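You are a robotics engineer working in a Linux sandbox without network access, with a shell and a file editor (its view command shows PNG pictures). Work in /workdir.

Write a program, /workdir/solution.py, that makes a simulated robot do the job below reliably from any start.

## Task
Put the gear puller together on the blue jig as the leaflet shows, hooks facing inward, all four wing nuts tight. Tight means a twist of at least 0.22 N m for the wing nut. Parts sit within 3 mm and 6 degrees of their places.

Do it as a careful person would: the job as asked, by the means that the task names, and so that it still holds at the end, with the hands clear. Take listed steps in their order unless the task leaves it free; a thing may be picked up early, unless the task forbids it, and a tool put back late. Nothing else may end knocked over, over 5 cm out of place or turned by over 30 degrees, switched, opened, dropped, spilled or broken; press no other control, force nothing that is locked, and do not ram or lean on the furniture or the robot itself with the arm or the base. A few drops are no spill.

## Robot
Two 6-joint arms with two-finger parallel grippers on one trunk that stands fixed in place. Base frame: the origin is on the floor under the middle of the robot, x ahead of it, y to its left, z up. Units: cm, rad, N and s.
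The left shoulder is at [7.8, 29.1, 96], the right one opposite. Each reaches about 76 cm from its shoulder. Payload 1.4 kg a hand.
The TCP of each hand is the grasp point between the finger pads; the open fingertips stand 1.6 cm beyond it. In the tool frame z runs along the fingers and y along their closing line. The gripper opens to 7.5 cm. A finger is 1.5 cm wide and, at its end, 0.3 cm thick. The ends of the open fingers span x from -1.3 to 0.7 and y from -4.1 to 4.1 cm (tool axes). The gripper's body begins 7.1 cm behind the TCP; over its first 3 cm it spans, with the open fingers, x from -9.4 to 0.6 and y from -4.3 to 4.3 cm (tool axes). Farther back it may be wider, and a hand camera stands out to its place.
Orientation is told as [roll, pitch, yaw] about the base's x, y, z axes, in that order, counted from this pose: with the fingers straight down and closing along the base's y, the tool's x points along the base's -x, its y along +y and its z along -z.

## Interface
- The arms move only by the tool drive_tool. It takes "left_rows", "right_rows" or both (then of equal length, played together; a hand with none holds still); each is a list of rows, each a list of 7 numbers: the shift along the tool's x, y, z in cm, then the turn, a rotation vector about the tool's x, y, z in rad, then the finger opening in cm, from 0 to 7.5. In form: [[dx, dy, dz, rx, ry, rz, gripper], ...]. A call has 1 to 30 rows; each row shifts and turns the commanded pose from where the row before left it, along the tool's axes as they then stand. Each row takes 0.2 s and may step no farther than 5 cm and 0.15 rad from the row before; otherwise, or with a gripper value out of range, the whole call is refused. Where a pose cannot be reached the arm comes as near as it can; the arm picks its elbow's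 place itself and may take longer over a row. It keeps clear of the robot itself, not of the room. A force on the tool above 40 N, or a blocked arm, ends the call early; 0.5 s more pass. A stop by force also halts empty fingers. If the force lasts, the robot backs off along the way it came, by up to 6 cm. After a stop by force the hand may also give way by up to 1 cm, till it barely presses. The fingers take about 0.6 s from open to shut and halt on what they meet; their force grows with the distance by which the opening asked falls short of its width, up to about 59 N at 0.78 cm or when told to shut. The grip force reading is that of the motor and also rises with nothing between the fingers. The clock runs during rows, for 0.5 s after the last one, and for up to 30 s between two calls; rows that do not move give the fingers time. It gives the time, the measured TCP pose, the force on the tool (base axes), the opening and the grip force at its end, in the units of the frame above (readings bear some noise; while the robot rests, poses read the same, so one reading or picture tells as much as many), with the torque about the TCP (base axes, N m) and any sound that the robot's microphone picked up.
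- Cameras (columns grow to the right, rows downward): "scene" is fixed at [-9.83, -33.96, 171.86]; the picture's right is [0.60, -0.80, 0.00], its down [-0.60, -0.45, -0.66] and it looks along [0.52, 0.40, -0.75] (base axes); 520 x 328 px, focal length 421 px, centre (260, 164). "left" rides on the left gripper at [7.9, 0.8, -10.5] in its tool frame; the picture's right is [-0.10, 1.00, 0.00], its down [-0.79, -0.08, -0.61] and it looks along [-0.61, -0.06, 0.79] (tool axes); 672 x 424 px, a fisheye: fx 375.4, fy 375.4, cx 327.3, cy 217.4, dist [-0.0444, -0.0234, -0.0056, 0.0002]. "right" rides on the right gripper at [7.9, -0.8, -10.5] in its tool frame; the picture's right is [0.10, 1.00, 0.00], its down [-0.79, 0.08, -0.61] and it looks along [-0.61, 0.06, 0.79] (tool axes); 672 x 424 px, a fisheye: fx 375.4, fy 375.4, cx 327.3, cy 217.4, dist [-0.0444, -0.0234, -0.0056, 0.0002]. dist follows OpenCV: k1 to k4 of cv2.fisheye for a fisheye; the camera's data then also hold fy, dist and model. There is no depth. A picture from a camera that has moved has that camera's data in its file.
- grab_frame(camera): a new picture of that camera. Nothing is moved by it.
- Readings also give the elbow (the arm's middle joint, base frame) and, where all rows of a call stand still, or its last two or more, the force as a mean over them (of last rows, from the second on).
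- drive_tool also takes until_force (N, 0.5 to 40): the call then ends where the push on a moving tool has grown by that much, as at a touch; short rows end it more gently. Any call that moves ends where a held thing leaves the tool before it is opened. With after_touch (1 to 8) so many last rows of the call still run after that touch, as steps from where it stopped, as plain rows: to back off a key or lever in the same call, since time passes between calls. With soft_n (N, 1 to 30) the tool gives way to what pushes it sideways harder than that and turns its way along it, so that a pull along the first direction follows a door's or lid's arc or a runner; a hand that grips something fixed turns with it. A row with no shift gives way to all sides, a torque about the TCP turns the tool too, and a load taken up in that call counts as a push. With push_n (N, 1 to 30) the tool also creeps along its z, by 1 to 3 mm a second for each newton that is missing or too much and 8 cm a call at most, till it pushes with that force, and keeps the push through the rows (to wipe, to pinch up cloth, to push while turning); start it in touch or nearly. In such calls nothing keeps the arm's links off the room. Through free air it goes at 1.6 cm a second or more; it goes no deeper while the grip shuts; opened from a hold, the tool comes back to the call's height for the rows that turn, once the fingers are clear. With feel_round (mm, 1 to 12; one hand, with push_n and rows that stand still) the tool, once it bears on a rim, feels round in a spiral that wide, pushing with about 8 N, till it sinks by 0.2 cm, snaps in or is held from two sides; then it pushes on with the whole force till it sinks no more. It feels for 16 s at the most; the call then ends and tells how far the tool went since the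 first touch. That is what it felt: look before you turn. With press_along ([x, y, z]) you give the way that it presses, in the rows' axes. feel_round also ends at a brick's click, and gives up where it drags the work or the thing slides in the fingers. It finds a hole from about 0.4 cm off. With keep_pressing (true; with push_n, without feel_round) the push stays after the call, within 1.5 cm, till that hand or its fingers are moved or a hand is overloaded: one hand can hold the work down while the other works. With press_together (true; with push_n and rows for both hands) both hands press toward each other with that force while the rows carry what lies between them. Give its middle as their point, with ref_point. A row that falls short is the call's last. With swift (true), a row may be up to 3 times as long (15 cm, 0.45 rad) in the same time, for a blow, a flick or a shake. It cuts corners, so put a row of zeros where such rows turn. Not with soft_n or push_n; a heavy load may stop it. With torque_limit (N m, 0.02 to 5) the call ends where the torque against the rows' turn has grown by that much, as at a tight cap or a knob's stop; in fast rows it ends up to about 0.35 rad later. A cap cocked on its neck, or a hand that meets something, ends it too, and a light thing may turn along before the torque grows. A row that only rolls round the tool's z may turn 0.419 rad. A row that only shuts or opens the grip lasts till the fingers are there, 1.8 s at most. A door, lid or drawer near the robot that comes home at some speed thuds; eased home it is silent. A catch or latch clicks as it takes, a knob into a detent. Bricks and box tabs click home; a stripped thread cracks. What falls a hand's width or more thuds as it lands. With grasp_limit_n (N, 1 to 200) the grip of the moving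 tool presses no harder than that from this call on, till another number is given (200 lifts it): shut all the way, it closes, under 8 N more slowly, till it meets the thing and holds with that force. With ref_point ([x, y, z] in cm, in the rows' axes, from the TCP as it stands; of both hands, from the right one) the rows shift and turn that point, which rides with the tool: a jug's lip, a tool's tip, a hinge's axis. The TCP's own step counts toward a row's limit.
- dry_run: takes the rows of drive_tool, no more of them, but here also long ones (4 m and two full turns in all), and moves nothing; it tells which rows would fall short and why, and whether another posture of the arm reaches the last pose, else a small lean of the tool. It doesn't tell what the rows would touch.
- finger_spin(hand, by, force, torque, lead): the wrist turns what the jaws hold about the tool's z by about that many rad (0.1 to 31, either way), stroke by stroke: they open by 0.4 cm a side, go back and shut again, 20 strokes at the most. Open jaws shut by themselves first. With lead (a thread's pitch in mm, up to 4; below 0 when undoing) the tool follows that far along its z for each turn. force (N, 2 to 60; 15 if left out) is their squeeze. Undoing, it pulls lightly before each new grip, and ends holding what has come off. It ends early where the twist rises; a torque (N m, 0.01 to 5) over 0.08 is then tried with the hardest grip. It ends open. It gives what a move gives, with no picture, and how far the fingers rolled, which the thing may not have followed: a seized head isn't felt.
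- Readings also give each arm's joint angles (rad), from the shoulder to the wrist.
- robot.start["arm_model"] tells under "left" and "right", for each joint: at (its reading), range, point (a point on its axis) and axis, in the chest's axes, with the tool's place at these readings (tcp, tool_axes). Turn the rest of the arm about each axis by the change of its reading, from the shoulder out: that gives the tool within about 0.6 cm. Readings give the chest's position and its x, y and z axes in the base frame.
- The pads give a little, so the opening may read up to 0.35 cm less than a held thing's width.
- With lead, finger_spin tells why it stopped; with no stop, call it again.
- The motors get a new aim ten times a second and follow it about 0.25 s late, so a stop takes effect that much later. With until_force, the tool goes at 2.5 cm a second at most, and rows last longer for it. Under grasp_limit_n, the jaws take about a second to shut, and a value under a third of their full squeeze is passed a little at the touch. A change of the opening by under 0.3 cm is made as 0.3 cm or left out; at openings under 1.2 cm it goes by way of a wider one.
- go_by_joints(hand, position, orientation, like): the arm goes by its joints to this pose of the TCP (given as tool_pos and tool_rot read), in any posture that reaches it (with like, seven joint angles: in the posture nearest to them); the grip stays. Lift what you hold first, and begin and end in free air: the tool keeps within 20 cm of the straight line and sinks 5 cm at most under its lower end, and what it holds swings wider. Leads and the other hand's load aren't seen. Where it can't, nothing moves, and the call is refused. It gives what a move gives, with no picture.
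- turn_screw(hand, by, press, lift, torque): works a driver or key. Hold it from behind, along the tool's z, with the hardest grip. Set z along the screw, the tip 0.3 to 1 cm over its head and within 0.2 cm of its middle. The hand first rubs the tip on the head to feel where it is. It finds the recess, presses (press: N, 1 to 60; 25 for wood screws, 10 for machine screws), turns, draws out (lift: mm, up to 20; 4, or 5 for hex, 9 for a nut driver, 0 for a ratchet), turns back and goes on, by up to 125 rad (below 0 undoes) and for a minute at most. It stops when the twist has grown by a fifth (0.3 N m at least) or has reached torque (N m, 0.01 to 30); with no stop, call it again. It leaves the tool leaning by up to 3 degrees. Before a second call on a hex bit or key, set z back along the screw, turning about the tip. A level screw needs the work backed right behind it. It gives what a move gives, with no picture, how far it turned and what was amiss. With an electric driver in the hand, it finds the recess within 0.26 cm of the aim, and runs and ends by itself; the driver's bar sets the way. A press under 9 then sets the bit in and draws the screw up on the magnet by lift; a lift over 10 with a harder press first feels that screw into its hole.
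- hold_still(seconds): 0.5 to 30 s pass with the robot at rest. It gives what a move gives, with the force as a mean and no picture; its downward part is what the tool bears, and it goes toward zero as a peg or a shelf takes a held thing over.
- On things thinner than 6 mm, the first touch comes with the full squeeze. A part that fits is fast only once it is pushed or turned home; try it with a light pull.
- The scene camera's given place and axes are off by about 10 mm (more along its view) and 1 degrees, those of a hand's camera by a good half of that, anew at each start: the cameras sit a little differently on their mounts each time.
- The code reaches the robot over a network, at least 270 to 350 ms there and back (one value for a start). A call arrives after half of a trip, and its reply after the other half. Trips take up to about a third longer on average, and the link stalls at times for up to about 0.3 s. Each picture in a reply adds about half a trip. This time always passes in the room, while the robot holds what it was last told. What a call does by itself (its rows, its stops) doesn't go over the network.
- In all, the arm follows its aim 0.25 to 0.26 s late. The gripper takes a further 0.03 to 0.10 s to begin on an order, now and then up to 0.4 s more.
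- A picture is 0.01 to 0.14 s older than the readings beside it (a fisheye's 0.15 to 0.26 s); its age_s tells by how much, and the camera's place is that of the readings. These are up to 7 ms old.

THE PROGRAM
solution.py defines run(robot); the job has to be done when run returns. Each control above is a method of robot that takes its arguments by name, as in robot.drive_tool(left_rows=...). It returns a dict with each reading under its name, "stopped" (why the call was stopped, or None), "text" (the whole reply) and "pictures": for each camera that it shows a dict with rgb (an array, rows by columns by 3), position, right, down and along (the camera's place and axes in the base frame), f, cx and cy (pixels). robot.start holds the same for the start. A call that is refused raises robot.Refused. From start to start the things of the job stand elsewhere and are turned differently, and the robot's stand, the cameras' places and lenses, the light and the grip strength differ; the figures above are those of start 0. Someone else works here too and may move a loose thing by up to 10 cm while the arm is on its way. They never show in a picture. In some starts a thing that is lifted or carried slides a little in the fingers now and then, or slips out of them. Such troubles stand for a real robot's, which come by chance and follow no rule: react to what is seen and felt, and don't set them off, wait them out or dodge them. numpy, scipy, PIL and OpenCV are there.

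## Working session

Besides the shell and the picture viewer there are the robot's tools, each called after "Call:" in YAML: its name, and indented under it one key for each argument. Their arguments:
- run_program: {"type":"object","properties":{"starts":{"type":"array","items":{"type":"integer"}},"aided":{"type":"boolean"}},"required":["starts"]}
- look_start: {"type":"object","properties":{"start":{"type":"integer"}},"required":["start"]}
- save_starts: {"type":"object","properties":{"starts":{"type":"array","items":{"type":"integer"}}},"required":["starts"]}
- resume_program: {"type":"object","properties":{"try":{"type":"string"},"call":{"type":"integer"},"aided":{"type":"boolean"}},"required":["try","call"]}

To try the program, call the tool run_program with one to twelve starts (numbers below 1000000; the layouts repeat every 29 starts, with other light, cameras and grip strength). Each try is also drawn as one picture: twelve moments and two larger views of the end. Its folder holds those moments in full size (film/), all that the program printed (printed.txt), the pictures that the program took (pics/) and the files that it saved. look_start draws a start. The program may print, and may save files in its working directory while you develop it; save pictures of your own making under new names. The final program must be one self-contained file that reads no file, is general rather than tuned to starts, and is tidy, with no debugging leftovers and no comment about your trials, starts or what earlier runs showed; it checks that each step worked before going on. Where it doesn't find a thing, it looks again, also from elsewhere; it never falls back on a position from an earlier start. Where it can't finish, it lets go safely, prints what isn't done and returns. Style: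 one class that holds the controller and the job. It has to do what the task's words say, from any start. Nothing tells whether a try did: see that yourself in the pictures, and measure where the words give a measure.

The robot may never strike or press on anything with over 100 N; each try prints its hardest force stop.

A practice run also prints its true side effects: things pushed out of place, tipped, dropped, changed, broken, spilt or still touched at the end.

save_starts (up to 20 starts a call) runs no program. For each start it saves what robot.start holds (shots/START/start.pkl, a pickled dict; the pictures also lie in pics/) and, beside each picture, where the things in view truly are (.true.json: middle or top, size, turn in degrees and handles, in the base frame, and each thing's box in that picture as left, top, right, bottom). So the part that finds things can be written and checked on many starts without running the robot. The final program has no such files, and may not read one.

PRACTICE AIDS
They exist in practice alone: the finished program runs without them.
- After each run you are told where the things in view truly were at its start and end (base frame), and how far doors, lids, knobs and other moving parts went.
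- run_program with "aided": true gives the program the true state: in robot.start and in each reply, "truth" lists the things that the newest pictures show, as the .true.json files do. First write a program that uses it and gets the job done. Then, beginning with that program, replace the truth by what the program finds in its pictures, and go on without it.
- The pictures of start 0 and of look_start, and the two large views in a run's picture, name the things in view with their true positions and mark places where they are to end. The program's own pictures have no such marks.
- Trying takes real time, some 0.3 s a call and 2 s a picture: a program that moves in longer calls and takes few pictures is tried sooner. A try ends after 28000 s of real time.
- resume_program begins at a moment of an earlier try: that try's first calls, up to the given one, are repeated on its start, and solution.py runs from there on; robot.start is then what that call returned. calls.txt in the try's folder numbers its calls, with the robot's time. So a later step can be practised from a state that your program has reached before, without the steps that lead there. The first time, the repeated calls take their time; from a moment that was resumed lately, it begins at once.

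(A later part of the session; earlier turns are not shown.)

```bash
cd /workdir; cat src/a_geom.py src/b_shapes.py
```

```text
"""Assembles the gear puller on its jig.  Lengths are in cm, angles in rad."""
from contextlib import suppress
from functools import cache, reduce
from itertools import compress, product, takewhile
from types import SimpleNamespace

import cv2
import numpy as np
from scipy import ndimage
from scipy.spatial import cKDTree
from scipy.spatial.transform import Rotation

X, Y, Z = np.eye(3)


class Item(SimpleNamespace):
    """A plain record."""
    __eq__, __ne__, __hash__ = object.__eq__, object.__ne__, object.__hash__


# ---------------------------------------------------------------- frames

def turn(vector):
    """Rotation matrix of a rotation vector."""
    return cv2.Rodrigues(np.asarray(vector, float))[0]


def rotvec(matrix):
    return Rotation.from_matrix(matrix).as_rotvec()


def frame(place=(0, 0, 0), axes=np.eye(3)):
    pose = np.eye(4)
    pose[:3, :3], pose[:3, 3] = axes, place
    return pose


def level(x, y, z, yaw=0.0):
    return frame((x, y, z), turn(Z * yaw))


def inverse(pose):
    return frame(-pose[:3, :3].T @ pose[:3, 3], pose[:3, :3].T)


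def carry(pose, points):
    """Points given in a frame, in the axes that the frame is given in; for many frames, the points of each."""
    if pose.ndim > 2:
        return points @ np.swapaxes(pose[..., :3, :3], -1, -2) + pose[..., None, :3, 3]
    return np.asarray(points, float) @ pose[:3, :3].T + pose[:3, 3]


def nudge(step):
    return frame(step[:3], turn(step[3:]))


def gap(start, end):
    """Shift and turn that lead from one pose to another, in the first one's axes."""
    relative = inverse(start) @ end
    return np.r_[relative[:3, 3], rotvec(relative[:3, :3])]


def heading(pose):
    return np.arctan2(pose[1, 0], pose[0, 0])


def wrap(angle, period=2 * np.pi):
    return (angle + period / 2) % period - period / 2


def unit(vectors):
    return vectors / (np.linalg.norm(vectors, axis=-1, keepdims=True) + 1e-12)


# ---------------------------------------------------------------- solids

def ring(radius, x=0.0, y=0.0, corners=28, start=0.0):
    angles = start + np.arange(corners) * 2 * np.pi / corners
    return np.c_[x + radius * np.cos(angles), y + radius * np.sin(angles)]


def hexagon(across_flats, x=0.0, y=0.0):
    """A hexagon with two of its flats facing along x."""
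    return ring(across_flats / np.sqrt(3), x, y, 6, np.pi / 6)


def rounded(length, width, radius=0.0, x=0.0, y=0.0):
    """A rectangle with round corners."""
    points = []
    for k, (sx, sy) in enumerate([(1, 1), (-1, 1), (-1, -1), (1, -1)]):
        for a in (k + np.linspace(0, 1, 7 if radius else 1)) * np.pi / 2:
            point = (x + sx * (length / 2 - radius) + radius * np.cos(a),
                     y + sy * (width / 2 - radius) + radius * np.sin(a))
            if not points or np.hypot(*np.subtract(point, points[-1])) > 1e-6:
                points.append(point)
    return np.array(points[:-1] if np.allclose(points[0], points[-1]) else points)


def prism(outline, low, high, holes=(), pose=np.eye(4), step=0.2, foot=True, top=True, taper=1.0):
    """An extruded outline: points along its edges, each with the two faces that meet there."""
    edges = []
    corners = carry(pose, np.vstack([np.c_[outline, np.full(len(outline), low)], np.c_[outline * taper, np.full(len(outline), high)]]))
    for loop, outward, scale in [(outline, 1, taper)] + [(hole, -1, 1.0) for hole in holes]:
        under = np.c_[loop, np.full(len(loop), low)]
        over = np.c_[np.multiply(loop, scale), np.full(len(loop), high)]
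        along, rising = np.roll(under, -1, 0) - under, over - under
        walls = unit(np.cross(along, rising)) * np.sign(np.cross(under, along)[:, 2].sum()) * outward
        for corner, side, up, wall, before in zip(under, along, rising, walls, np.roll(walls, 1, 0)):
            edges.append((corner + up, side * scale, wall, Z, top))
            edges.append((corner, side, wall, -Z, foot))
            edges.append((corner, up, wall, before, wall @ before < 0.75))
    rows = []
    for start, side, one, other, sharp in edges:
        length = np.linalg.norm(side)
        count = max(1, round(length / step))
        for t in (np.arange(count) + 0.5) / count:
            rows.append(np.r_[carry(pose, start + t * side), pose[:3, :3] @ side / length,
                              pose[:3, :3] @ one, pose[:3, :3] @ other, sharp, length / count])
    outline = np.multiply(outline, min(taper, 1))
    corner, far = outline.min(0), outline.max(0)
    inside = np.zeros(np.ceil((far - corner)[::-1] * 25).astype(int) + 1, np.uint8)
    cv2.fillPoly(inside, [np.round((np.asarray(loop) - corner) * 25).astype(np.int32) for loop in [outline, *holes]], 1)
    inside = cv2.erode(inside, np.ones((3, 3), np.uint8), borderValue=0)
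    cells = (np.argwhere(inside[::7, ::7])[:, ::-1] * 7 / 25 + corner)[:400 if inside.size < 60000 else 0]
    faces = carry(pose, np.c_[np.tile(cells, (2, 1)), np.repeat([low, high], len(cells))])
    return Item(edges=np.array(rows), faces=faces, corners=corners, into=inverse(pose), inside=inside.astype(bool),
                low=np.r_[corner, low + 0.03], high=np.r_[far, high - 0.03])


def placed(part, pose):
    """A prism that is moved to a pose."""
    ways = (part.edges[:, 3:12].reshape(-1, 3) @ pose[:3, :3].T).reshape(-1, 9)
    return Item(**dict(vars(part), edges=np.c_[carry(pose, part.edges[:, :3]), ways, part.edges[:, 12:]], faces=carry(pose, part.faces),
                       corners=carry(pose, part.corners), into=part.into @ inverse(pose)))


def thin(points, spacing):
    return points[np.unique(np.floor(points / spacing + 0.37), axis=0, return_index=True)[1]]


def solid(*prisms):
    edges = np.vstack([part.edges for part in prisms])
    balls = [(*part.corners.mean(0), np.linalg.norm(part.corners - part.corners.mean(0), axis=1).max()) for part in prisms]
    return Item(prisms=prisms, balls=np.array(balls), points=edges[:, :3], along=edges[:, 3:6], one=edges[:, 6:9], other=edges[:, 9:12],
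                sharp=edges[:, 12] > 0, length=edges[:, 13], radius=np.linalg.norm(edges[:, :3], axis=1).max(),
                cloud=thin(np.vstack([edges[:, :3], *[part.faces for part in prisms]]), 0.15))


def hidden(points, eye, things):
    """Which points lie behind or inside one of the things, given as (solid, pose)."""
    covered = np.zeros(len(points), bool)
    if not len(points):
        return covered
    middle = points.mean(0)
    sight, size = unit(eye - middle), np.linalg.norm(points - middle, axis=1).max()
    for shape, pose in things:
        apart = np.linalg.norm(np.cross(carry(pose, shape.balls[:, :3]) - middle, sight), axis=1)
        back = inverse(pose)
        for part in compress(shape.prisms, apart < shape.balls[:, 3] + size):
            into = part.into @ back
            start = carry(into, points)
            way = carry(into, eye) - start
            way[np.abs(way) < 1e-9] = 1e-9
            a, b = (part.low - start) / way, (part.high - start) / way
            enter, leave = np.maximum(np.minimum(a, b).max(1), 0), np.minimum(np.maximum(a, b).min(1), 1)
            k = np.flatnonzero((enter < leave) & ~covered)
            if len(k):
                t = enter[k, None] + (leave - enter)[k, None] * np.linspace(0.02, 0.98, 8)
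                cell = np.round((start[k, None, :2] + t[..., None] * way[k, None, :2] - part.low[:2]) * 25).astype(int)
                covered[k] = part.inside[cell[..., 1], cell[..., 0]].any(1)
    return covered


# ---------------------------------------------------------------- pictures

def project(lens, points):
    """Pixels of points given in the camera's axes."""
    x, y, z = np.moveaxis(points, -1, 0)
    r = np.hypot(x, y) + 1e-9
    angle = np.minimum(np.arctan2(r, z), 1.35)
    scale = lens.f * angle * np.polyval([*lens.dist[::-1], 1], angle ** 2) / r
    return np.stack([lens.cx + scale * x, lens.cy + scale * y], -1)


def rays(lens, pixels):
    """Unit directions, in the camera's axes, of pixels."""
    flat = (np.asarray(pixels, float) - (lens.cx, lens.cy)) / lens.f
    r = np.linalg.norm(flat, axis=-1, keepdims=True) + 1e-9
    angles = np.linspace(0, 1.35, 400)
    angle = np.interp(r, angles * np.polyval(np.r_[lens.dist[::-1], 1], angles ** 2), angles)
    return np.concatenate([flat / r * np.sin(angle), np.cos(angle)], -1)


def pixels_of(view, points):
    return project(view.lens, carry(inverse(view.pose), points))


def ground(view, pixels, height):
    """Where the rays of pixels meet a level plane."""
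    way = rays(view.lens, pixels) @ view.pose[:3, :3].T
    return view.pose[:3, 3] + way * ((height - view.pose[2, 3]) / np.minimum(way[..., 2:], -1e-3))


def sample(image, pixels, mode=cv2.INTER_LINEAR):
    """Values of an image at any array of pixels; zero outside it."""
    flat = pixels.reshape(-1, 2).astype(np.float32)
    padded = np.zeros((-(-max(len(flat), 1) // 1024) * 1024, 2), np.float32)
    padded[:len(flat)] = flat
    values = cv2.remap(image, padded.reshape(-1, 1024, 2), None, mode)
    return values.reshape(-1, *image.shape[2:])[:len(flat)].reshape(pixels.shape[:-1] + image.shape[2:])


def colours(view):
    return cv2.GaussianBlur(view.rgb.astype(np.float32), (0, 0), 0.7) * view.white


def make_view(picture, pose):
    """A picture with its lens, its pose and the layers that edges are sought in."""
    lens = Item(f=picture['f'], cx=picture['cx'], cy=picture['cy'], dist=np.array(picture['dist']))
    view = Item(lens=lens, pose=pose, rgb=picture['rgb'], white=np.float32(1))
    red, green, blue = np.moveaxis(colours(view), -1, 0)
    grey = (red + green + blue) / 3
    layers = np.dstack([grey, cv2.GaussianBlur(red - blue, (0, 0), 0.6), cv2.GaussianBlur(green - (red + blue) / 2, (0, 0), 0.6)])
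    view.layers, view.usable = np.int16(32 * layers), np.zeros(grey.shape, np.uint8)
    view.usable[4:-4, 4:-4] = 1
    rows, columns = np.indices(grey.shape)
    view.usable[np.hypot(columns - lens.cx, rows - lens.cy) > 0.93 * lens.f] = 0
    return view


def outline(view, shape, pose, others=()):
    """Which of a shape's edge points show in a view."""
    eye = view.pose[:3, 3]
    sight = carry(inverse(pose), eye) - shape.points
    one, other = np.sum(sight * shape.one, 1) > 0, np.sum(sight * shape.other, 1) > 0
    k = np.flatnonzero((one != other) | (one & shape.sharp))
    k = k[sample(view.usable, pixels_of(view, carry(pose, shape.points[k])), cv2.INTER_NEAREST) > 0]
    return k[~hidden(carry(pose, shape.points[k]), eye, [(shape, pose), *others])]


def paint(mask, view, corners, value, border=0):
    """Paints the picture of a convex body, widened by a border of pixels."""
    corners = np.vstack([corners, (corners[:, None] + corners[::len(corners) // 9 + 1]).reshape(-1, 3) / 2])
    hull = cv2.convexHull(np.round(pixels_of(view, corners)).astype(np.int32))
    cv2.fillPoly(mask, [hull], value)
    cv2.polylines(mask, [hull], True, value, 2 * border + 1)


def across(view, points, along):
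    """Pixels of edge points, the normals there, and how many pixels a cm of edge covers."""
    at = pixels_of(view, points)
    tangent = (pixels_of(view, points + 0.01 * along) - at) * 100
    scale = np.linalg.norm(tangent, axis=-1)
    return at, np.stack([tangent[..., 1], -tangent[..., 0]], -1) / (scale[..., None] + 1e-9), scale


def contrast(view, at, normals, offsets):
    """Edge strength, from 0 to 1, at offsets along the normals."""
    places = at[..., None, :] + normals[..., None, :] * offsets[:, None]
    ahead, behind = (sample(view.layers, places + side * normals[..., None, :]) / np.float32(32) for side in (0.8, -0.8))
    change = np.linalg.norm(ahead - behind, axis=-1)
    return change / (change + 5 + 0.05 * (ahead[..., 0] + behind[..., 0])), change


def edge_offsets(view, points, along, reach):
    """Seeks the picture's edge across each edge point: pixels, normals, pixels per cm, offsets and strengths."""
    at, normals, scale = across(view, points, along)
    offsets = np.arange(-reach - 0.5, reach + 0.6, 0.5)
    strength, change = contrast(view, at, normals, offsets)
    peaks = (change[:, 1:-1] >= change[:, :-2]) & (change[:, 1:-1] > change[:, 2:])
    merit = peaks * strength[:, 1:-1] * np.exp(-0.5 * (offsets[1:-1] / reach) ** 2)
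    k, best = np.arange(len(at)), merit.argmax(1) + 1
    before, top, after = change[k, best - 1], change[k, best], change[k, best + 1]
    found = offsets[best] + 0.25 * np.clip((before - after) / np.minimum(before - 2 * top + after, -1e-6), -1, 1)
    return at, normals, scale, found, (merit.max(1) > 0) * strength[k, best]


def settle(views, shape, pose, pivot, spread, others=(), reaches=(6, 4, 3, 2.5, 2.5)):
    """Moves a shape about a pivot frame till its edges lie on those of the pictures.

    spread tells how far the start may be off along and about the pivot's axes.  Gives the pose,
    how uncertain it is, and the share of the edges that the pictures confirm.
    """
    spread, offset, moved = np.maximum(spread, 1e-6), inverse(pivot) @ pose, pivot
    steps = [np.eye(4)] + [nudge(step) for step in np.eye(6) * 1e-3]
    for number, reach in enumerate(reaches):
        if number % 2 == 0:
            visible = [(view, k) for view in views if len(k := outline(view, shape, moved @ offset, others)) >= 8]
        if not visible:
            return Item(pose=pose, match=0.0)
        columns = []
        for view, k in visible:
            points = np.array([carry(moved @ step @ offset, shape.points[k]) for step in steps])
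            at, normals, scale, found, strength = edge_offsets(view, points[0], shape.along[k] @ (moved @ offset)[:3, :3].T, reach)
            slope = np.sum((pixels_of(view, points[1:]) - at) * normals, 2).T * 1e3 * spread
            columns.append((slope, found, strength, shape.length[k] * scale))
        slope, found, strength, span = map(np.concatenate, zip(*columns))
        prior, step = gap(pivot, moved) / spread, np.zeros(6)
        for width in (reach, 0.5 * reach, 0.3 * reach):
            weight = strength ** 2 * np.minimum(span, 6) / 4 / (1 + ((found - slope @ step) / width) ** 2) ** 2 / len(visible) ** 0.5
            normal = (slope.T * weight) @ slope + np.eye(6)
            step = np.linalg.solve(normal, (slope.T * weight) @ found - prior)
        moved = moved @ nudge(step * spread)
    confirmed = np.clip(strength * 2.5 - 0.4, 0, 1) * np.exp(-0.5 * (found - slope @ step) ** 2)
    return Item(pose=moved @ offset, match=float(confirmed @ span / span.sum()), doubt=np.linalg.inv(normal) * np.outer(spread, spread))


def slide(view, shape, pose, reach, others=(), count=1):
    """The shifts of a shape across the line of sight, up to reach pixels, that suit the picture best."""
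    k = outline(view, shape, pose, others)
    if len(k) < 8:
        return []
    k = k[np.unique(np.linspace(0, len(k) - 1, 220).astype(int))]
    points = carry(pose, shape.points[k])
    at, normals, scale = across(view, points, shape.along[k] @ pose[:3, :3].T)
    span = np.minimum(shape.length[k] * scale, 6)
< truncated lines 317-351 >
... np.subtract(CELLS.shape[:2], 1)), -1, 0))


def disc(radius):
    return (np.hypot(*np.ogrid[-int(radius):int(radius) + 1, -int(radius):int(radius) + 1]) <= radius).astype(np.uint8)


def gather(views, verdicts, points, prior=1e-3):
    """The mean of the views' verdicts, which are pairs of pictures of a value and its weight, at points."""
    total, count = 0, prior
    for view, verdict in zip(views, verdicts):
        value, weight = np.moveaxis(sample(verdict, pixels_of(view, points)), -1, 0)
        weight = weight / (1 + (np.linalg.norm(points - view.pose[:3, 3], axis=-1) / 45) ** 6)
        total, count = total + weight * value, count + weight
    return (total / count).astype(np.float32)


def floor_plan(views, height, test):
    """The mean verdict of a colour test on each cell of a level plane."""
    verdicts = (np.dstack([test(colours(view)), view.usable]).astype(np.float32) for view in views)
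    return gather(views, verdicts, np.dstack([CELLS, np.broadcast_to(height, CELLS.shape[:2])]))


def inside(pose, size, places=CELLS):
    """Which places lie over or under a level rectangle."""
    return np.all(np.abs((places[..., :2] - pose[:2, 3]) @ pose[:2, :2]) < np.divide(size, 2), -1)


def best_patch(verdict, size, height):
    """The level pose of the rectangle whose verdict stands out most from that around it, and by how much."""
    options, cells = [], np.moveaxis(np.mgrid[-60:61, -60:61], 0, -1) * CELL
    for yaw in np.radians(range(-24, 25, 2)):
        core, wider = (inside(level(0, 0, 0, yaw), np.add(size, more), cells) for more in (0, 4))
        kernel = core / core.sum() - 0.5 * (wider & ~core) / (wider & ~core).sum()
        score = cv2.filter2D(verdict.astype(np.float32), -1, kernel, borderType=cv2.BORDER_CONSTANT)
        top = np.unravel_index(score.argmax(), score.shape)
        options.append((level(*CELLS[top], height, yaw), score[top] - 0.02 * abs(yaw)))
    return max(options, key=lambda option: option[1])


def best_line(verdict):
    """A level pose on the line, running about along y, over which a verdict adds up to most."""
    options = []
    for yaw in np.radians(np.arange(-12, 12.1, 0.5)):
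        sums = np.bincount(np.round(CELLS @ (np.cos(yaw), np.sin(yaw)) / CELL + 100).astype(int).ravel(), verdict.ravel())
        sums = ndimage.gaussian_filter1d(sums, 1)
        options.append((level(0, 0, 0, yaw) @ frame(X * (sums.argmax() - 100) * CELL), sums.max()))
    return max(options, key=lambda option: option[1])[0]


def tint(rgb):
    """About -0.4 on wood, 0 on steel, 0.7 on the jig's blue and below -1 on the yoke's red."""
    return np.log(rgb + 2) @ np.float32([-1.4, 1, 0.4])


def paleness(rgb):
    """Higher on the boards' light, yellow wood than on the table."""
    return np.log(rgb + 2) @ np.float32([-0.35, 1.1, -0.6])


def jig_colour(rgb):
    return np.interp(tint(rgb), (-0.2, -0.1, 0.3, 0.4), (-0.6, 0, 0, 1)) - 0.4 * (rgb.min(-1) > 170)


# ---------------------------------------------------------------- the things of the job

TABLE, BOARD, PLATE = 74.0, 74.9, 75.0
PITCH = 0.15
PAST_WINGS = 5.4        # the opening at which the fingers pass round a nut's wings
NOTCH = np.pi / 12      # the step in which a nut's turns are planned
DETOUR = 3.0            # what it costs to put a part down on the way, in the units that plans are weighed in
JIG_SIZE, BOARD_SIZE = (21.17, 28.95), (31, 24)
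POCKETS = [(7.8, 0.12), (4.0, 6.0), (-4.0, 6.0), (-7.8, 0.12)]
ALONG_Y = frame(axes=turn(-X * np.pi / 2))
UPRIGHT = frame(axes=turn(X * np.pi / 2))
STANDING = np.eye(3)
FLIP = frame(axes=turn(Y * np.pi))


def bulk(part):
    """A prism that only hides things."""
    part.edges = part.edges[:0]
    return part


def jig_shape():
    """The jig, from the middle of its plate's top: y runs from the hooks' end to the yoke's."""
    parts = [prism(rounded(*JIG_SIZE, 0.8), -0.9, 0, step=0.6)]
    for x, y in POCKETS:
        parts += [prism(ring(1.405, x, y), 0, 1.17, [hexagon(1.74, x, y)], step=0.25), bulk(prism(ring(1.2, x, y), 0, 0.55))]
    for side in (1, -1):
        parts.append(prism(rounded(3.98, 1.6, 0, 8 * side, -10), 0, 1.76, step=0.3))
        for k in (1, -1):
            parts.append(prism(ring(0.29, 8 * side + 1.4 * k, -10, 10), 1.76, 2.53))
            parts.append(prism(ring(0.41, 9.39 * side, 13.3 * k, 12), 0, 0.1, foot=False))
    parts.append(bulk(prism(rounded(8.6, 1.6, 0, 0, -12.6), -0.1, 0)))
    return solid(*parts, *[prism(rounded(1.99, 1.19, 0, 0, y), 0, 1.65, step=0.3) for y in (10, -4)])


def board_shape(strips, height):
    return solid(prism(rounded(*BOARD_SIZE), -0.9, 0, step=0.6),
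                 *[prism(rounded(length, width, 0, x, y), 0, height, step=0.3) for length, width, x, y in strips])


BOARDS = {'rack': board_shape([(0.88, 22, x, 0) for x in (7.2, 11.6, -6.2)], 0.78),
          'board': board_shape([(1.7, 1.7, 4, 4.5), (1.7, 1.7, 12.8, 4.4), (1.7, 1.7, 8.4, -5.5)], 1.3)}
SLOTS = [(kind, level(x, y, 0.78)) for kind, x in (('link', 9.4), ('washer', -6.2)) for y in (8.7, 2.9, -2.9, -8.7)]


def bolt_shape():
    return solid(prism(hexagon(1.69), 0, 0.6, step=0.15), prism(ring(0.5, corners=20), 0.6, 2.62, step=0.15),
                 prism(ring(0.5, corners=20), 2.62, 3.97, foot=False, step=0.15))


def nut_shape():
    wing = np.array([(0.95, 0.05), (2.12, 1.3), (2.15, 1.88), (1.9, 2.16), (1.52, 2.09), (0.77, 1.04)])
    return solid(prism(ring(0.94), 0, 1.0, [ring(0.53, corners=20)], step=0.15),
                 *[prism(wing * (side, 1), -0.175, 0.175, pose=UPRIGHT, step=0.15) for side in (1, -1)])


def jaw_shape():
    """A jaw from the middle of its hole: the shank runs along -y and the hook points along -x."""
    edge = [(-2.5, -12.9), (-2.56, -12.55), (-1.05, -12.45), (-0.71, -11.9), (-0.7, -3.15), (-1.3, 0.05), (-0.32, 3.47),
            (-0.08, 3.8), (0.22, 3.9), (0.63, 3.83), (0.97, 3.48), (1.29, 0.05), (1.06, -3.1), (1.05, -12.4), (0.63, -13.29),
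            (-0.25, -13.59)]
    return solid(prism(np.array(edge), -0.58, 0.58, [ring(0.545)], step=0.25))


def yoke_shape():
    """The yoke from between its holes: the spindle's tip points along -y."""
    angles = np.linspace(-1.42, 1.42, 12)
    ear = np.vstack([(1.5, -1.58), np.c_[4 + 1.195 * np.cos(angles), 1.195 * np.sin(angles)], (1.5, 1.58)])
    return solid(*[prism(ear * (side, 1), -0.55, 0.55, [ring(0.535, 4 * side)]) for side in (1, -1)],
                 prism(ring(1.695), -1.82, 1.82, pose=ALONG_Y, taper=0.875),
                 prism(ring(0.655, corners=16), -11.95, 5.25, pose=ALONG_Y, step=0.3),
                 prism(ring(0.0655, corners=16), -12.85, -11.95, pose=ALONG_Y, taper=10),
                 prism(hexagon(1.61), 5.25, 6.95, pose=ALONG_Y))


def spins(count):
    return [level(0, 0, 0, 2 * np.pi * k / count) for k in range(count)]


def pinches(centres, yaws, width, leans=(0,)):
    """Places to grip: a frame whose y is the closing line, the width there and how ill it suits."""
    return [Item(pose=level(*centre, np.radians(yaw)) @ frame(axes=turn(X * np.radians(lean))), width=width, cost=cost + abs(lean) / 8)
            for *centre, cost in centres for yaw in yaws for lean in leans]


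# Of each kind of part: its shape, the ways that it rests, how far it may lean at rest, from what lean it falls upright,
# the turns that leave it alike, its mass in kg, its centre of mass, and where it is gripped and how far the fingers reach below that.
KINDS = {
    'bolt': Item(shape=bolt_shape(), count=4, rests=[STANDING, turn(Y * 1.69)], sway=0.1, topple=0.37, alike=spins(6),
                 mass=0.033, middle=(0, 0, 1.6), depths=(0.95, 0.48),
                 pinches=pinches([(0, 0, 2.5, 0), (0, 0, 3.2, 0.5)], range(0, 360, 15), 1.0) + pinches([(0, 0, 2, -8)], (90, 270), 4.1, (83, -83))),
    'link': Item(shape=solid(prism(rounded(9.4, 2.4, 1.2), 0, 0.5, [ring(0.53, 3.5), ring(0.53, -3.5)])),
                 count=4, rests=[STANDING], sway=0.08, topple=0, alike=spins(2), mass=0.08, middle=(0, 0, 0.25), depths=(0.45, 0.21),
                 pinches=pinches([(0, 0, 0.25, 0), (0.7, 0, 0.25, 0.6), (-0.7, 0, 0.25, 0.6)], (0, 180), 2.4)),
    'washer': Item(shape=solid(prism(ring(1.1), 0, 0.22, [ring(0.56)], step=0.15)),
                   count=4, rests=[STANDING], sway=0.1, topple=0, alike=spins(24), mass=0.005, middle=(0, 0, 0.1), depths=(0.5, 0.28, 0.08),
                   pinches=pinches([(0, 0, 0.11, 0)], range(0, 360, 15), 2.2)),
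    'nut': Item(shape=nut_shape(), count=4, rests=[STANDING, turn(X * 2.13)], sway=0.2, topple=0.77, alike=spins(2),
                mass=0.03, middle=(0, 0, 0.75), depths=(0.5, 0.3),
                pinches=pinches([(0, 0, 0.65, 0)], (0, 180), 1.88) + pinches([(0, 0, 0.65, 0.5)], (20, 160, 200, 340), 1.88)
                + pinches([(0, 0, 0.65, 1.5)], (40, 140, 220, 320), 1.88) + pinches([(0, 0, 1.6, 2.5)], (90, 270), 4.28)
                + pinches([(1.7, 0, 1.7, 8), (-1.7, 0, 1.7, 8)], (0, 180), 0.35)),
    'jaw': Item(shape=jaw_shape(), count=2, rests=[STANDING, FLIP[:3, :3]], sway=0.1, topple=0, alike=spins(1),
                mass=0.28, middle=(0, -4.8, 0), depths=(0.46, 0.28),
                pinches=pinches([(0.17, y, 0, 0.4 * abs(y + 4.6)) for y in (-4.6, -3.7, -5.6, -6.6, -7.6)], (90, 270), 1.75)
                + pinches([(0, 0.05, 0, 9)], (90, 270), 2.59) + pinches([(0.16, 2, 0, 12)], (84, 264), 1.95)
                + pinches([(-1.85, -12.85, 0, 15)], (-6.6, 173.4), 0.85)),
    'yoke': Item(shape=yoke_shape(), count=1, rests=[STANDING], sway=0.3, topple=0, alike=[np.eye(4), FLIP],
                 mass=0.5, middle=(0, -1.2, 0), depths=(0.95, 0.55, 0.3),
                 pinches=pinches([(0, -3.5, 0, 0), (0, -4.5, 0, 1.5), (0, 3.3, 0, 3)], (90, 270), 1.31, range(-40, 41, 8))),
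}


def seats():
    """The leaflet's steps in order, far side first: what goes where on the jig, and how far above that it first touches."""
    bars = [(np.add(one, other) / 2, np.arctan2(*np.subtract(one, other)[::-1])) for one, other in (POCKETS[:2], POCKETS[2:])]
    steps = [('bolt', level(x, y, 0.56), 0.61) for x, y in POCKETS]
    steps += [('link', level(*middle, 1.19, yaw), 3.35) for middle, yaw in bars]
    steps += [('yoke', level(0, POCKETS[1][1], 2.3), 2.8)]
    steps += [('jaw', level(*POCKETS[0], 2.31), 2.8), ('jaw', level(*POCKETS[3], 2.31) @ FLIP, 2.8)]
    steps += [('link', level(*middle, 2.9, yaw), 1.65) for middle, yaw in bars]
    steps += [('washer', level(x, y, 3.4), 1.15) for x, y in POCKETS]
    steps += [('nut', level(x, y, 3.62), 0.92) for x, y in POCKETS]
    return [Item(kind=kind, pose=pose, drop=drop, part=None, tight=False) for kind, pose, drop in steps]


# ---------------------------------------------------------------- the hand

TIP, FRONT = 1.55, 0.58
FINGER = np.array([(-6.4, -10.5, 2.55), (-4.5, -9.7, 2.15), (-3.0, -5.0, 1.65), (-1.0, -2.45, 0.98), (TIP, -0.48, 0.33)])  # z, back, thickness
LENS = np.array([7.9, 0, -10.5])
DOWN = np.diag([-1.0, 1.0, -1.0])


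def hand_gap(points, width, opening):
    """How far points, in the tool's axes, lie from the hand while its fingers move between two openings."""
    x, y, z = points[..., 0], np.abs(points[..., 1]), points[..., 2]
    back, thick = np.interp(z, FINGER[:, 0], FINGER[:, 1]), np.interp(z, FINGER[:, 0], FINGER[:, 2])
    slant = np.where((z < -3) & (z > -4.5), 0.3, 0.7)
    fingers = reduce(np.maximum, [x - FRONT, (back - x) * slant, width / 2 - y, (y - opening / 2 - thick) * 0.95, z - TIP, -7 - z])
    body = reduce(np.maximum, [x - 1.0, -10.6 - x, y - np.maximum(5.2, opening / 2 + 2.6), z + 6.3, -11 - z])
    return np.minimum(np.minimum(fingers, body), np.linalg.norm(points - LENS, axis=-1) - 2.3)


def finger_corners(opening, side):
    """The four corners of each cross-section of a finger."""
    return np.array([[(x, side * (opening / 2 + y), z) for x in (FRONT, back) for y in (0, thick)] for z, back, thick in FINGER])


# Points on the hand and wrist: place, the radius to keep clear round it, and how it moves with the opening.
HAND = np.array([(*corner, 0.3 * (corner[2] < 0), side / 2) for side in (1, -1) for corner in finger_corners(0, side).reshape(-1, 3)]
                + [(*corner, 0.3, 0) for corner in product((1.0, -4.8, -10.6), (-5.2, 0, 5.2), (-6.3, -10.5))]
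                + [(*LENS, 2.6, 0), (4, 0, -12, 1.8, 0)] + [(-4.4, 0, z, 4.8, 0) for z in (-13, -17, -21)])


def hand_points(tools, opening):
    return carry(tools, HAND[:, :3] + np.multiply.outer(opening, HAND[:, 4])[..., None] * Y)


@cache
def grips_of(kind):
    """All ways to hold a kind of part: the tool's poses in the part's axes, the widths and the costs."""
    kind, found = KINDS[kind], []
    cloud, zs = thin(kind.shape.cloud, 0.25), np.linspace(-2, TIP, 143)
    pad = np.vstack([np.c_[np.interp(zs, FINGER[:, 0], FINGER[:, 1]), 0 * zs, zs], np.c_[0 * zs + FRONT, 0 * zs, zs],
                     np.linspace((FINGER[-1, 1], 0, TIP), (FRONT, 0, TIP), 40)])
    for rest, pinch, tilt, (rank, depth) in product(kind.rests, kind.pinches, np.radians(range(-45, 56, 5)), enumerate(kind.depths)):
        line, axes = pinch.pose[:3, 1], turn(-Y * tilt) @ DOWN
        if abs(rest[2] @ line) > (0.15 if kind.topple else 0.7):
            continue
        along = unit(np.cross(line, rest[2]))
        points = pad @ axes.T
        level_there = points[:, 2].min() + depth
        chord = points[points[:, 2] < level_there, 0]
        tool = frame(pinch.pose[:3, 3], np.c_[along, line, np.cross(along, line)]) @ frame((-(chord.min() + chord.max()) / 2, 0, -level_there), axes)
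        if hand_gap(carry(inverse(tool), cloud), pinch.width + 0.35, pinch.width + 0.35).min() > -0.02:
            found.append((tool, pinch.width, pinch.cost + 0.8 * rank))
    tools, widths, costs = map(np.array, zip(*found))
    return Item(tools=tools, widths=widths, costs=costs)


def over_ground(kind, axes):
    """Which grips keep the hand above the level ground that a part, turned so, rests on."""
    grips = grips_of(kind)
    tools = frame(-Z * (KINDS[kind].shape.cloud @ axes[2]).min(), axes) @ grips.tools
    return ((hand_points(tools, grips.widths + 1)[..., 2] - HAND[:, 3]).min(1) > 0) & (tools[:, 2, 2] < -0.55)


FINGER_SHAPE = solid(
    prism(np.vstack([FINGER[:, [2, 0]] + (0.04, 0.03), (-0.04, TIP + 0.03), (-0.04, -6.4)]), -0.5, FRONT + 0.04,
          pose=frame(axes=np.array([Y, Z, X]).T)),
    prism(np.vstack([FINGER[:, [1, 0]], (FRONT, TIP), (FRONT, -6.4)]), -0.35, 0.06, pose=UPRIGHT))


def middle_of(part):
    return carry(part.pose, KINDS[part.kind].middle)


def fingers_in(view):
    return [(FINGER_SHAPE, view.tool @ frame(Y * side * view.opening / 2, np.diag([1, side, 1]))) for side in (1, -1)]


def likeness(kind, pose, other):
    """By how far two poses of a part differ, but for turns that leave it alike."""
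    points = KINDS[kind].shape.cloud[::25]
    return min(np.linalg.norm(carry(pose @ alike, points) - carry(other, points), axis=1).max() for alike in KINDS[kind].alike)
```

```bash
cd /workdir; cat src/c_arm.py src/d_ctl.py
```

```text
# ---------------------------------------------------------------- the arms

JOINTS = [0, 1, 3, 4, 5, 6]
HOME = np.array([0, 0, 1, 1, 1, 0]) * np.pi / 2
PARKED = np.array([-0.8, 0.0, 1.7, 1.25, 1.57, 0])
STRAIGHT = 0.24                                         # the elbow's reading with the arm stretched
FRICTION = np.array([8, 30, 20, 21, 22, 17]) * 1e-3     # by how much a link trails its aim
PLAY = np.array([2.7, 1.6, 0.6, 1.4, 2.7, 1.2]) * 1e-3  # by how much a link trails its motor
SCATTER = np.array([2.5, 5, 7, 4, 3.5, 3]) * 1e-3       # how uncertain a joint's small step is
PLINTH = np.array([(0, 0, 82.9), (17.4, 44, 3.6)])      # the middle and the half sizes of the room kept round the robot's plate
HULL = np.vstack([finger_corners(4, 1).reshape(-1, 3), finger_corners(4, -1).reshape(-1, 3),
                  list(product((0, -4.4, -8.6), (-5.6, 5.6), (-4.8, -8))), list(product((7.6, 9), (-1.2, 1.2), (-11.2, -12.6)))])
STIFFNESS = np.array([80, 80, 80, 10, 10, 10.0])        # N m per rad
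DOUBT = np.r_[[0.04] * 6, [0.5] * 3, [0.01] * 3, [0.2] * 3, [0.01] * 3]   # joint zeros, camera mount, arm's foot


def picture_pose(picture):
    u, _, v = np.linalg.svd(np.array([picture['right'], picture['down'], picture['along']]).T)
    return frame(picture['position'], u @ v)


def tool_frame(place, angles):
    return frame(place, Rotation.from_euler('xyz', angles).as_matrix() @ DOWN)


def adjoint(pose):
    """Carries a small shift and turn from a frame's own axes into those that it is given in."""
    axes = pose[:3, :3]
    return np.block([[axes, np.cross(pose[:3, 3], axes.T).T], [np.zeros((3, 3)), axes]])


def make_arm(name, start):
    """An arm's links as they stand with the upper arm up and the fingers down."""
    model = start['arm_model'][name]
    chest = np.round(start['chest position'], 1)
    pose, points, axes = np.eye(4), [], []
    for joint, home in zip(JOINTS, HOME):
        point, axis = np.array(model['point'][joint]) + chest, unit(np.array(model['axis'][joint]))
        points.append(carry(pose, point))
        axes.append(pose[:3, :3] @ axis)
        pose = pose @ frame(point) @ frame(axes=turn(axis * (home - model['at'][joint]))) @ frame(-point)
    points, tcp = np.array(points), carry(pose, np.array(model['tcp']) + chest)
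    wrist = np.array([points[3, 0], points[0, 1], points[4, 2]])
    steps = np.diff([points[0], points[1], points[2], points[3], wrist, tcp], axis=0) * (1, 0, 1)
    tool = tool_frame(start[name + '_tool_pos'], start[name + '_tool_rot'])
    return Item(name=name, foot=points[0], steps=steps, signs=np.round(np.sum(axes * np.array([Z, Y, Y, Y, X, Z]), 1)),
                limits=np.array(model['range'])[JOINTS], mount=inverse(tool) @ picture_pose(start['pictures'][name]),
                error=np.zeros(18), aim=None, grip=7.5, sag=np.array([0, -4, -5, 0, 0, 0]) * 1e-3, friction=FRICTION.copy(), held=None,
                white=None)


def forward(arm, joints, true=True):
    """The tool's pose at joint readings, truly or as the robot reckons it; with the joints' places and axes."""
    pose = frame(arm.foot) @ nudge(arm.error[12:] * true)
    angles = (joints + arm.error[:6] * true - HOME) * arm.signs
    points, axes = [], []
    for axis, angle, sign, step in zip((Z, Y, Y, Y, X, Z), angles, arm.signs, [*arm.steps[:4], np.zeros(3), arm.steps[4]]):
        points.append(pose[:3, 3])
        axes.append(pose[:3, :3] @ axis * sign)
        spin = turn(axis * angle)
        pose = pose @ frame(spin @ step, spin)
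    return pose @ frame(axes=DOWN), np.array(points), np.array(axes)


def tool_at(arm, joints):
    return forward(arm, joints)[0]


def jacobian(arm, joints, point=None):
    """How a point on the tool moves and the tool turns with each joint, in the base's axes."""
    pose, points, axes = forward(arm, joints)
    return np.vstack([np.cross(axes, (pose[:3, 3] if point is None else point) - points).T, axes.T])


def reckoned(arm, joints):
    """The tool's poses, as the robot reckons them, at many joint readings."""
    angles = (joints - HOME) * arm.signs
    pitches = np.cumsum(angles[:, :4] * (0, 1, 1, 1), 1)
    reach = np.exp(1j * pitches) @ (arm.steps[:4, 2] + 1j * arm.steps[:4, 0])
    axes = (Rotation.from_euler('ZYX', np.c_[angles[:, 0], pitches[:, 3], angles[:, 4]]) * Rotation.from_rotvec(angles[:, 5:] * Z)).as_matrix()
    poses = np.tile(np.eye(4), (len(joints), 1, 1))
    poses[:, :3, :3] = axes @ DOWN
    poses[:, :3, 3] = arm.foot + np.c_[reach.imag * np.cos(angles[:, 0]), reach.imag * np.sin(angles[:, 0]), reach.real] + axes @ arm.steps[4]
    return poses


def body_gap(arm, joints):
    """How far the hand stays outside the room that the robot keeps round its own plate and the arm's foot."""
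    points = carry(reckoned(arm, joints), HULL)
    plate = np.max(np.abs(points - PLINTH[0]) - PLINTH[1], -1)
    foot = np.maximum(np.linalg.norm((points - arm.foot)[..., :2], axis=-1) - 7, points[..., 2] - 101)
    return np.minimum(plate, foot).min(-1)


def postures(arm, poses, margin):
    """The joint readings that put the tool truly at each of many poses; not a number where one is out of reach."""
    local = inverse(frame(arm.foot) @ nudge(arm.error[12:])) @ poses
    axes = local[..., :3, :3] * np.diag(DOWN)
    wrist = local[..., :3, 3] - axes @ arm.steps[4]
    yaw = np.arctan2(wrist[..., 1], wrist[..., 0])
    flat = (axes[..., 0, :] + 1j * axes[..., 1, :]) * np.exp(-1j * yaw)[..., None]
    pitch = np.arctan2(flat[..., 2].real, axes[..., 2, 2])
    lean, roll = -np.arcsin(np.clip(flat[..., 2].imag, -1, 1)), np.arctan2(flat[..., 0].imag, flat[..., 1].imag)
    base, upper, lower, hand = arm.steps[:4, 2] + 1j * arm.steps[:4, 0]
    reach = wrist[..., 2] + 1j * np.hypot(wrist[..., 0], wrist[..., 1]) - hand * np.exp(1j * pitch) - base
    bend = np.arccos(np.clip((abs(reach) ** 2 - abs(upper) ** 2 - abs(lower) ** 2) / (2 * abs(upper * lower)), -1, 1))
    shoulder = np.angle(reach) - np.angle(abs(upper) + abs(lower) * np.exp(1j * bend)) - np.angle(upper)
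    elbow = bend - np.angle(lower) + np.angle(upper)
    joints = np.stack([yaw, shoulder, elbow, pitch - shoulder - elbow, lean, roll], -1) * arm.signs + HOME - arm.error[:6]
    within = np.all((joints > arm.limits[:, 0] + margin) & (joints < arm.limits[:, 1] - margin), -1) & (bend > 0.14 + margin)
    return np.where(within[..., None], joints, np.nan)


def solve(arm, pose, margin=0.07):
    joints = postures(arm, pose, margin)
    return None if np.isnan(joints[0]) or pose[0, 3] < 38 and body_gap(arm, joints[None])[0] < 12 * margin - 0.7 else joints


def hand_pose(place, yaw, tilt=0.0, lean=0.0):
    """A tool pose: tilt swings the fingers forward about their closing line, lean swings them to the left."""
    return frame(place, turn(Z * yaw) @ turn(X * lean) @ turn(-Y * tilt) @ DOWN)


class Failed(Exception):
    """A step of the job can't be done."""


class Assembler:
    """The controller and the job."""

    def __init__(self, robot):
        self.robot, self.now = robot, robot.start
        self.arms = [make_arm(name, robot.start) for name in ('left', 'right')]
        self.jig = Item(kind='jig', shape=jig_shape(), pose=None)
        self.seats = seats()
        self.fixtures, self.parts, self.sightings, self.active = [self.jig], [], [], None
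        self.stand = [(level(0, 0, TABLE - 10), np.array([200, 200, 10])), (level(0, 0, 81.5), np.array([15.5, 42.5, 1.7]))]
        self.stand += [(level(*arm.foot[:2], 90), np.array([4.5, 4.5, 8])) for arm in self.arms]
        self.boxes, self.leaflet, self.top, self.heights = self.stand, None, None, None
        self.landmark, self.setbacks, self.chance = self.jig.shape, [], np.random.default_rng(0)

    # ------------------------------------------------------------ moving

    def joints(self, arm):
        """The joint readings, made finer with the reading of the tool's place."""
        coarse = np.array(self.now[arm.name + '_joint angles'])[JOINTS]
        slope = jacobian(arm, coarse)[:3]
        off = self.now[arm.name + '_tool_pos'] - forward(arm, coarse, False)[0][:3, 3]
        return coarse + slope.T @ np.linalg.solve(slope @ slope.T + 1200 * np.eye(3), off)

    def stance(self, arm):
        """The joint readings less the play in the gears."""
        joints = self.joints(arm)
        return joints - PLAY * np.clip((arm.aim - joints) / (0.8 * FRICTION - 1.6 * PLAY), -1, 1)

    def tool(self, arm):
        return tool_at(arm, self.stance(arm))

    def opening(self, arm):
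        return self.now[arm.name + '_opening']

    def anchor(self, arm, aim=None):
        """Makes the commanded pose known, by commanding an aim or else the present joints outright."""
        arm.aim = self.joints(arm) if aim is None else aim
        pose = forward(arm, arm.aim, False)[0]
        angles = Rotation.from_matrix(pose[:3, :3] @ DOWN).as_euler('xyz')
        with suppress(self.robot.Refused):
            self.now = self.robot.go_by_joints(hand=arm.name, position=pose[:3, 3].tolist(), orientation=angles.tolist(),
                                               like=np.insert(arm.aim, 2, 0).tolist())

    def rows(self, arm, aims, grips, pace):
        """Rows that lead through joint aims, split where a step is too long, and the aim after each."""
        rows, passed = [], []
        aim, pose = arm.aim, forward(arm, arm.aim, False)[0]
        for goal, grip in zip(aims, grips):
            count = 1
            while True:
                stops = [aim + (goal - aim) * k / count for k in range(1, count + 1)]
                poses = [pose] + [forward(arm, stop, False)[0] for stop in stops]
                steps = np.array([gap(a, b) for a, b in zip(poses, poses[1:])])
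                size = max(np.linalg.norm(steps[:, :3], axis=1).max() / pace, np.linalg.norm(steps[:, 3:], axis=1).max() / 0.147)
                if size <= 1:
                    break
                count = max(count + 1, int(count * size))
            rows += [[*step.tolist(), float(grip)] for step in steps]
            passed += stops
            aim, pose = goal, poses[-1]
        return rows, passed

    def drive(self, arm, aims, grips=None, pace=4.9, **options):
        """Plays joint aims, a row or more for each.  Returns False where a limit on the torque ended it."""
        aims = np.clip(aims, arm.limits[:, 0] + 0.01, arm.limits[:, 1] - 0.01)
        rows, passed = self.rows(arm, aims, np.broadcast_to(arm.grip if grips is None else grips, len(aims)), pace)
        for first in range(0, len(rows), 30):
            self.now = self.robot.drive_tool(**{arm.name + '_rows': rows[first:first + 30]}, **options)
            arm.aim, arm.grip = passed[first:first + 30][-1], rows[first:first + 30][-1][6]
            stopped = self.now['stopped'] or any('out of reach' in key for key in self.now)
            if stopped:
                self.anchor(arm)
            if arm.held is not None and abs(self.opening(arm) - arm.held.width) > 0.35:
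                raise Failed(f'a {arm.held.kind} slipped')
            if stopped and 'torque_limit' in options:
                return False
            if stopped:
                raise Failed('the arm was stopped')
        return True

    def slack(self, arm, joints):
        """The aim that leaves the joints where they are, in the middle of their friction."""
        if arm.held is None:
            return joints + arm.sag
        middle = carry(tool_at(arm, joints) @ arm.held.grip, KINDS[arm.held.kind].middle)
        return joints + arm.sag + jacobian(arm, joints, middle)[2] * 0.0981 * KINDS[arm.held.kind].mass / STIFFNESS

    def friction(self, arm, joints):
        """By how much each joint trails its aim: the shoulder the more, the farther the arm reaches."""
        tool, points, _ = forward(arm, joints)
        return arm.friction + np.eye(6)[1] * 5e-4 * (np.hypot(*((points[3] + tool[:3, 3]) / 2 - points[1])[:2]) - 40)

    def go(self, arm, stops, learn=True, **options):
        """Pulls the joints through stances against their friction, and learns how far they trail."""
        stops, start = np.array(stops), self.stance(arm)
        ways = np.clip(np.diff(stops, axis=0, prepend=[start]) / 0.0015, -1, 1)
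        aims = [self.slack(arm, stop) + self.friction(arm, stop) * way for stop, way in zip(stops, ways)]
        self.drive(arm, aims + aims[-1:], **options)
        stance = self.stance(arm)
        if learn and np.abs(stops[-1] - stance).max() < 0.025:
            moved = (np.abs(ways[-1]) > 0.99) & ((stance - start) * ways[-1] > 0.004)
            miss = np.clip(stops[-1] - stance, -0.012, 0.012) * moved
            arm.sag += (0, 0.2, 0.2, 0.15, 0.1, 0.05) * miss
            arm.friction += 0.08 * miss * ways[-1]

    def line(self, arm, *goals, pace=1.5, **options):
        """Moves the tool straight from pose to pose."""
        stops = []
        for start, goal in zip([self.tool(arm), *goals], goals):
            way = gap(start, goal)
            count = int(max(np.linalg.norm(way[:3]) / pace, np.linalg.norm(way[3:]) / 0.14)) + 1
            stops += [solve(arm, start @ nudge(way * (k + 1) / count), 0.02) for k in range(count)]
        if stops[-1] is None:
            raise Failed('a pose is out of reach')
        self.go(arm, [stop for stop in stops if stop is not None], **options)

    def lift(self, arm, height, **options):
        """Raises the tool straight up, as far as the arm can."""
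        tool = self.tool(arm)
        goals = (frame(Z * rise) @ tool for rise in np.linspace(0, height, int(height / 1.4) + 2)[1:])
        if goals := list(takewhile(lambda goal: solve(arm, goal, 0.02) is not None, goals)):
            self.line(arm, *goals, **options)

    def reach(self, arm, goal, point=(0, 0, 1), within=(0.1, 0.1, 0.15, 0.03, 0.03, 0.03), tries=5):
        """Closes in on a tool pose with the fewest, finest joints.  point is what has to be exact."""
        for attempt in range(tries + 1):
            stance = self.stance(arm)
            tool = tool_at(arm, stance)
            miss = np.r_[carry(goal, point) - carry(tool, point), rotvec(goal[:3, :3] @ tool[:3, :3].T)] / within
            if np.abs(miss).max() < 1 or attempt == tries:
                return np.abs(miss).max()
            slope = jacobian(arm, stance, carry(tool, point)) / np.array(within)[:, None]
            noise = np.sum((slope * SCATTER) ** 2, 0)
            options = []
            for used in np.array(list(product((0, 1), repeat=6)))[1:]:
                step = np.linalg.solve((slope * used).T @ (slope * used) + 30 * np.eye(6), (slope * used).T @ miss)
                options.append((np.sum((slope @ step - miss) ** 2) + noise @ used, step))
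            self.go(arm, [stance + min(options, key=lambda option: option[0])[1]])

    def set_grip(self, arm, opening, force=200):
        self.drive(arm, [self.slack(arm, self.stance(arm))] * 3, [arm.grip, opening, opening], grasp_limit_n=force)

    # ------------------------------------------------------------ keeping clear

    def surroundings(self, without=()):
        """The points of all things that stand about."""
        held = [arm.held for arm in self.arms]
        return np.vstack([np.zeros(3)] + [carry(thing.pose, thing.shape.cloud) for thing in self.fixtures + self.parts
                                          if thing.pose is not None and thing not in without and thing not in held])

    def box_gap(self, points, radii=0):
        """How far sets of points are from the big surfaces."""
        gaps = []
        for pose, half in self.boxes:
            over = np.abs(carry(inverse(pose), points)) - half
            gaps.append((np.linalg.norm(np.maximum(over, 0), axis=-1) + np.minimum(over.max(-1), 0) - radii).min(-1))
        return np.min(gaps, 0)

    def clearance(self, tool, cloud, width, opening):
        """How far the hand is from everything else."""
        points = hand_points(tool, opening)
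        near = cloud[(cloud[:, 2] > np.min(points[:, 2] - HAND[:, 3]) - 3) & (np.abs(cloud[:, :2] - tool[:2, 3]).max(1) < 17)]
        return hand_gap(carry(inverse(tool), near), width, opening).min(initial=min(self.box_gap(points, HAND[:, 3]), 3))

    def headroom(self, arm, joints, cloud, tree, opening):
        """How far the hand and its load are from everything else."""
        tool = tool_at(arm, joints)
        room = min(self.clearance(tool, cloud, min(opening, arm.grip), max(opening, self.opening(arm))), body_gap(arm, joints[None])[0])
        if arm.held is not None:
            load = carry(tool @ arm.held.grip, thin(arm.held.shape.cloud, 1.0))
            room = min(room, tree.query(load, distance_upper_bound=3)[0].min(), self.box_gap(load))
        return room

    def travel(self, arm, goal, opening=None):
        """Goes to joints by the simplest way that keeps clear of everything."""
        if goal is None:
            raise Failed('a pose is out of reach')
        if self.active is not arm:
            self.park(self.active)
            self.anchor(arm)
            self.active = arm
        opening = arm.grip if opening is None else opening
        start, cloud = self.stance(arm), self.surroundings()
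        tree, up = cKDTree(cloud), np.array([0, -0.12, 0, 0, 0, 0])
        ends = [min(self.headroom(arm, joints, cloud, tree, opening) - 0.1, 2.5) for joints in (start, goal)]
        tucked = [np.array([joints[0], 0.25, 1.6, 1.15, 1.57, joints[5]]) for joints in (start, goal)]
        best = None
        for via in ([], [start + up], [goal + up], [start + up, goal + up], [start + up, tucked[0], goal + up],
                    [start + up, tucked[1], goal + up], [start + up, *tucked, goal + up], [*tucked]):
            stops, path = [start, *via, goal], []
            for a, b in zip(stops, stops[1:]):
                count = int(np.abs(b - a) @ (50, 50, 30, 20, 20, 12) / 3) + 1
                path += [a + (b - a) * (k + 1) / count for k in range(count)]
            run = np.cumsum(np.linalg.norm(np.diff([tool_at(arm, q)[:3, 3] for q in [start, *path]], axis=0), axis=1))
            wanted = np.minimum(np.minimum(ends[0] + 0.25 * run, ends[1] + 0.25 * (run[-1] - run)), 2.5)
            lack = max(need - self.headroom(arm, q, cloud, tree, opening) for q, need in zip(path, wanted))
            if best is None or lack < best[0] - 0.2:
                best = lack, stops[1:]
            if lack <= 0:
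                break
        stops = []
        for before, stop in zip([start, *best[1]], best[1]):
            stops += [before + (stop - before) * 0.03, stop - (stop - before) * 0.08, stop]
        self.go(arm, stops, grips=opening)

    def hover(self, arm, poses, opening=None):
        """Goes to the first of some tool poses that is in reach, ready for fine work."""
        self.travel(arm, next((joints for pose in poses if (joints := solve(arm, pose, 0.02)) is not None), None), opening)
        self.anchor(arm, arm.aim)

    def park(self, arm):
        if arm is not None:
            self.travel(arm, PARKED)

    # ------------------------------------------------------------ seeing

    def camera(self, arm, joints):
        return tool_at(arm, joints) @ arm.mount @ nudge(arm.error[6:12])

    def look(self, arm):
        picture = self.robot.grab_frame(camera=arm.name)['pictures'][arm.name]
        return self.view_of(arm, picture, self.stance(arm), self.opening(arm))

    def view_of(self, arm, picture, joints, opening):
        """A hand camera's picture, with the hand and its load masked out."""
        view = make_view(picture, self.camera(arm, joints))
        view.arm, view.joints, view.opening, view.tool = arm, joints, opening, tool_at(arm, joints)
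        view.whole = view.usable.copy()
        blocks = [np.array(list(product((0.6, -4), (-5.6, 5.6), (-6.5, -9))))]
        for side in (1, -1):
            corners = finger_corners(opening, side)
            blocks += [corners[k:k + 2].reshape(-1, 3) for k in range(len(corners) - 1)]
        for block in blocks:
            paint(view.usable, view, carry(view.tool, block), 0, 3)
        if arm.white is None:
            black = np.median(colours(view)[cv2.erode(view.whole - view.usable, disc(14)) > 0], axis=0) + 2
            arm.white = black.mean() / black
        view.white = arm.white
        return view
```

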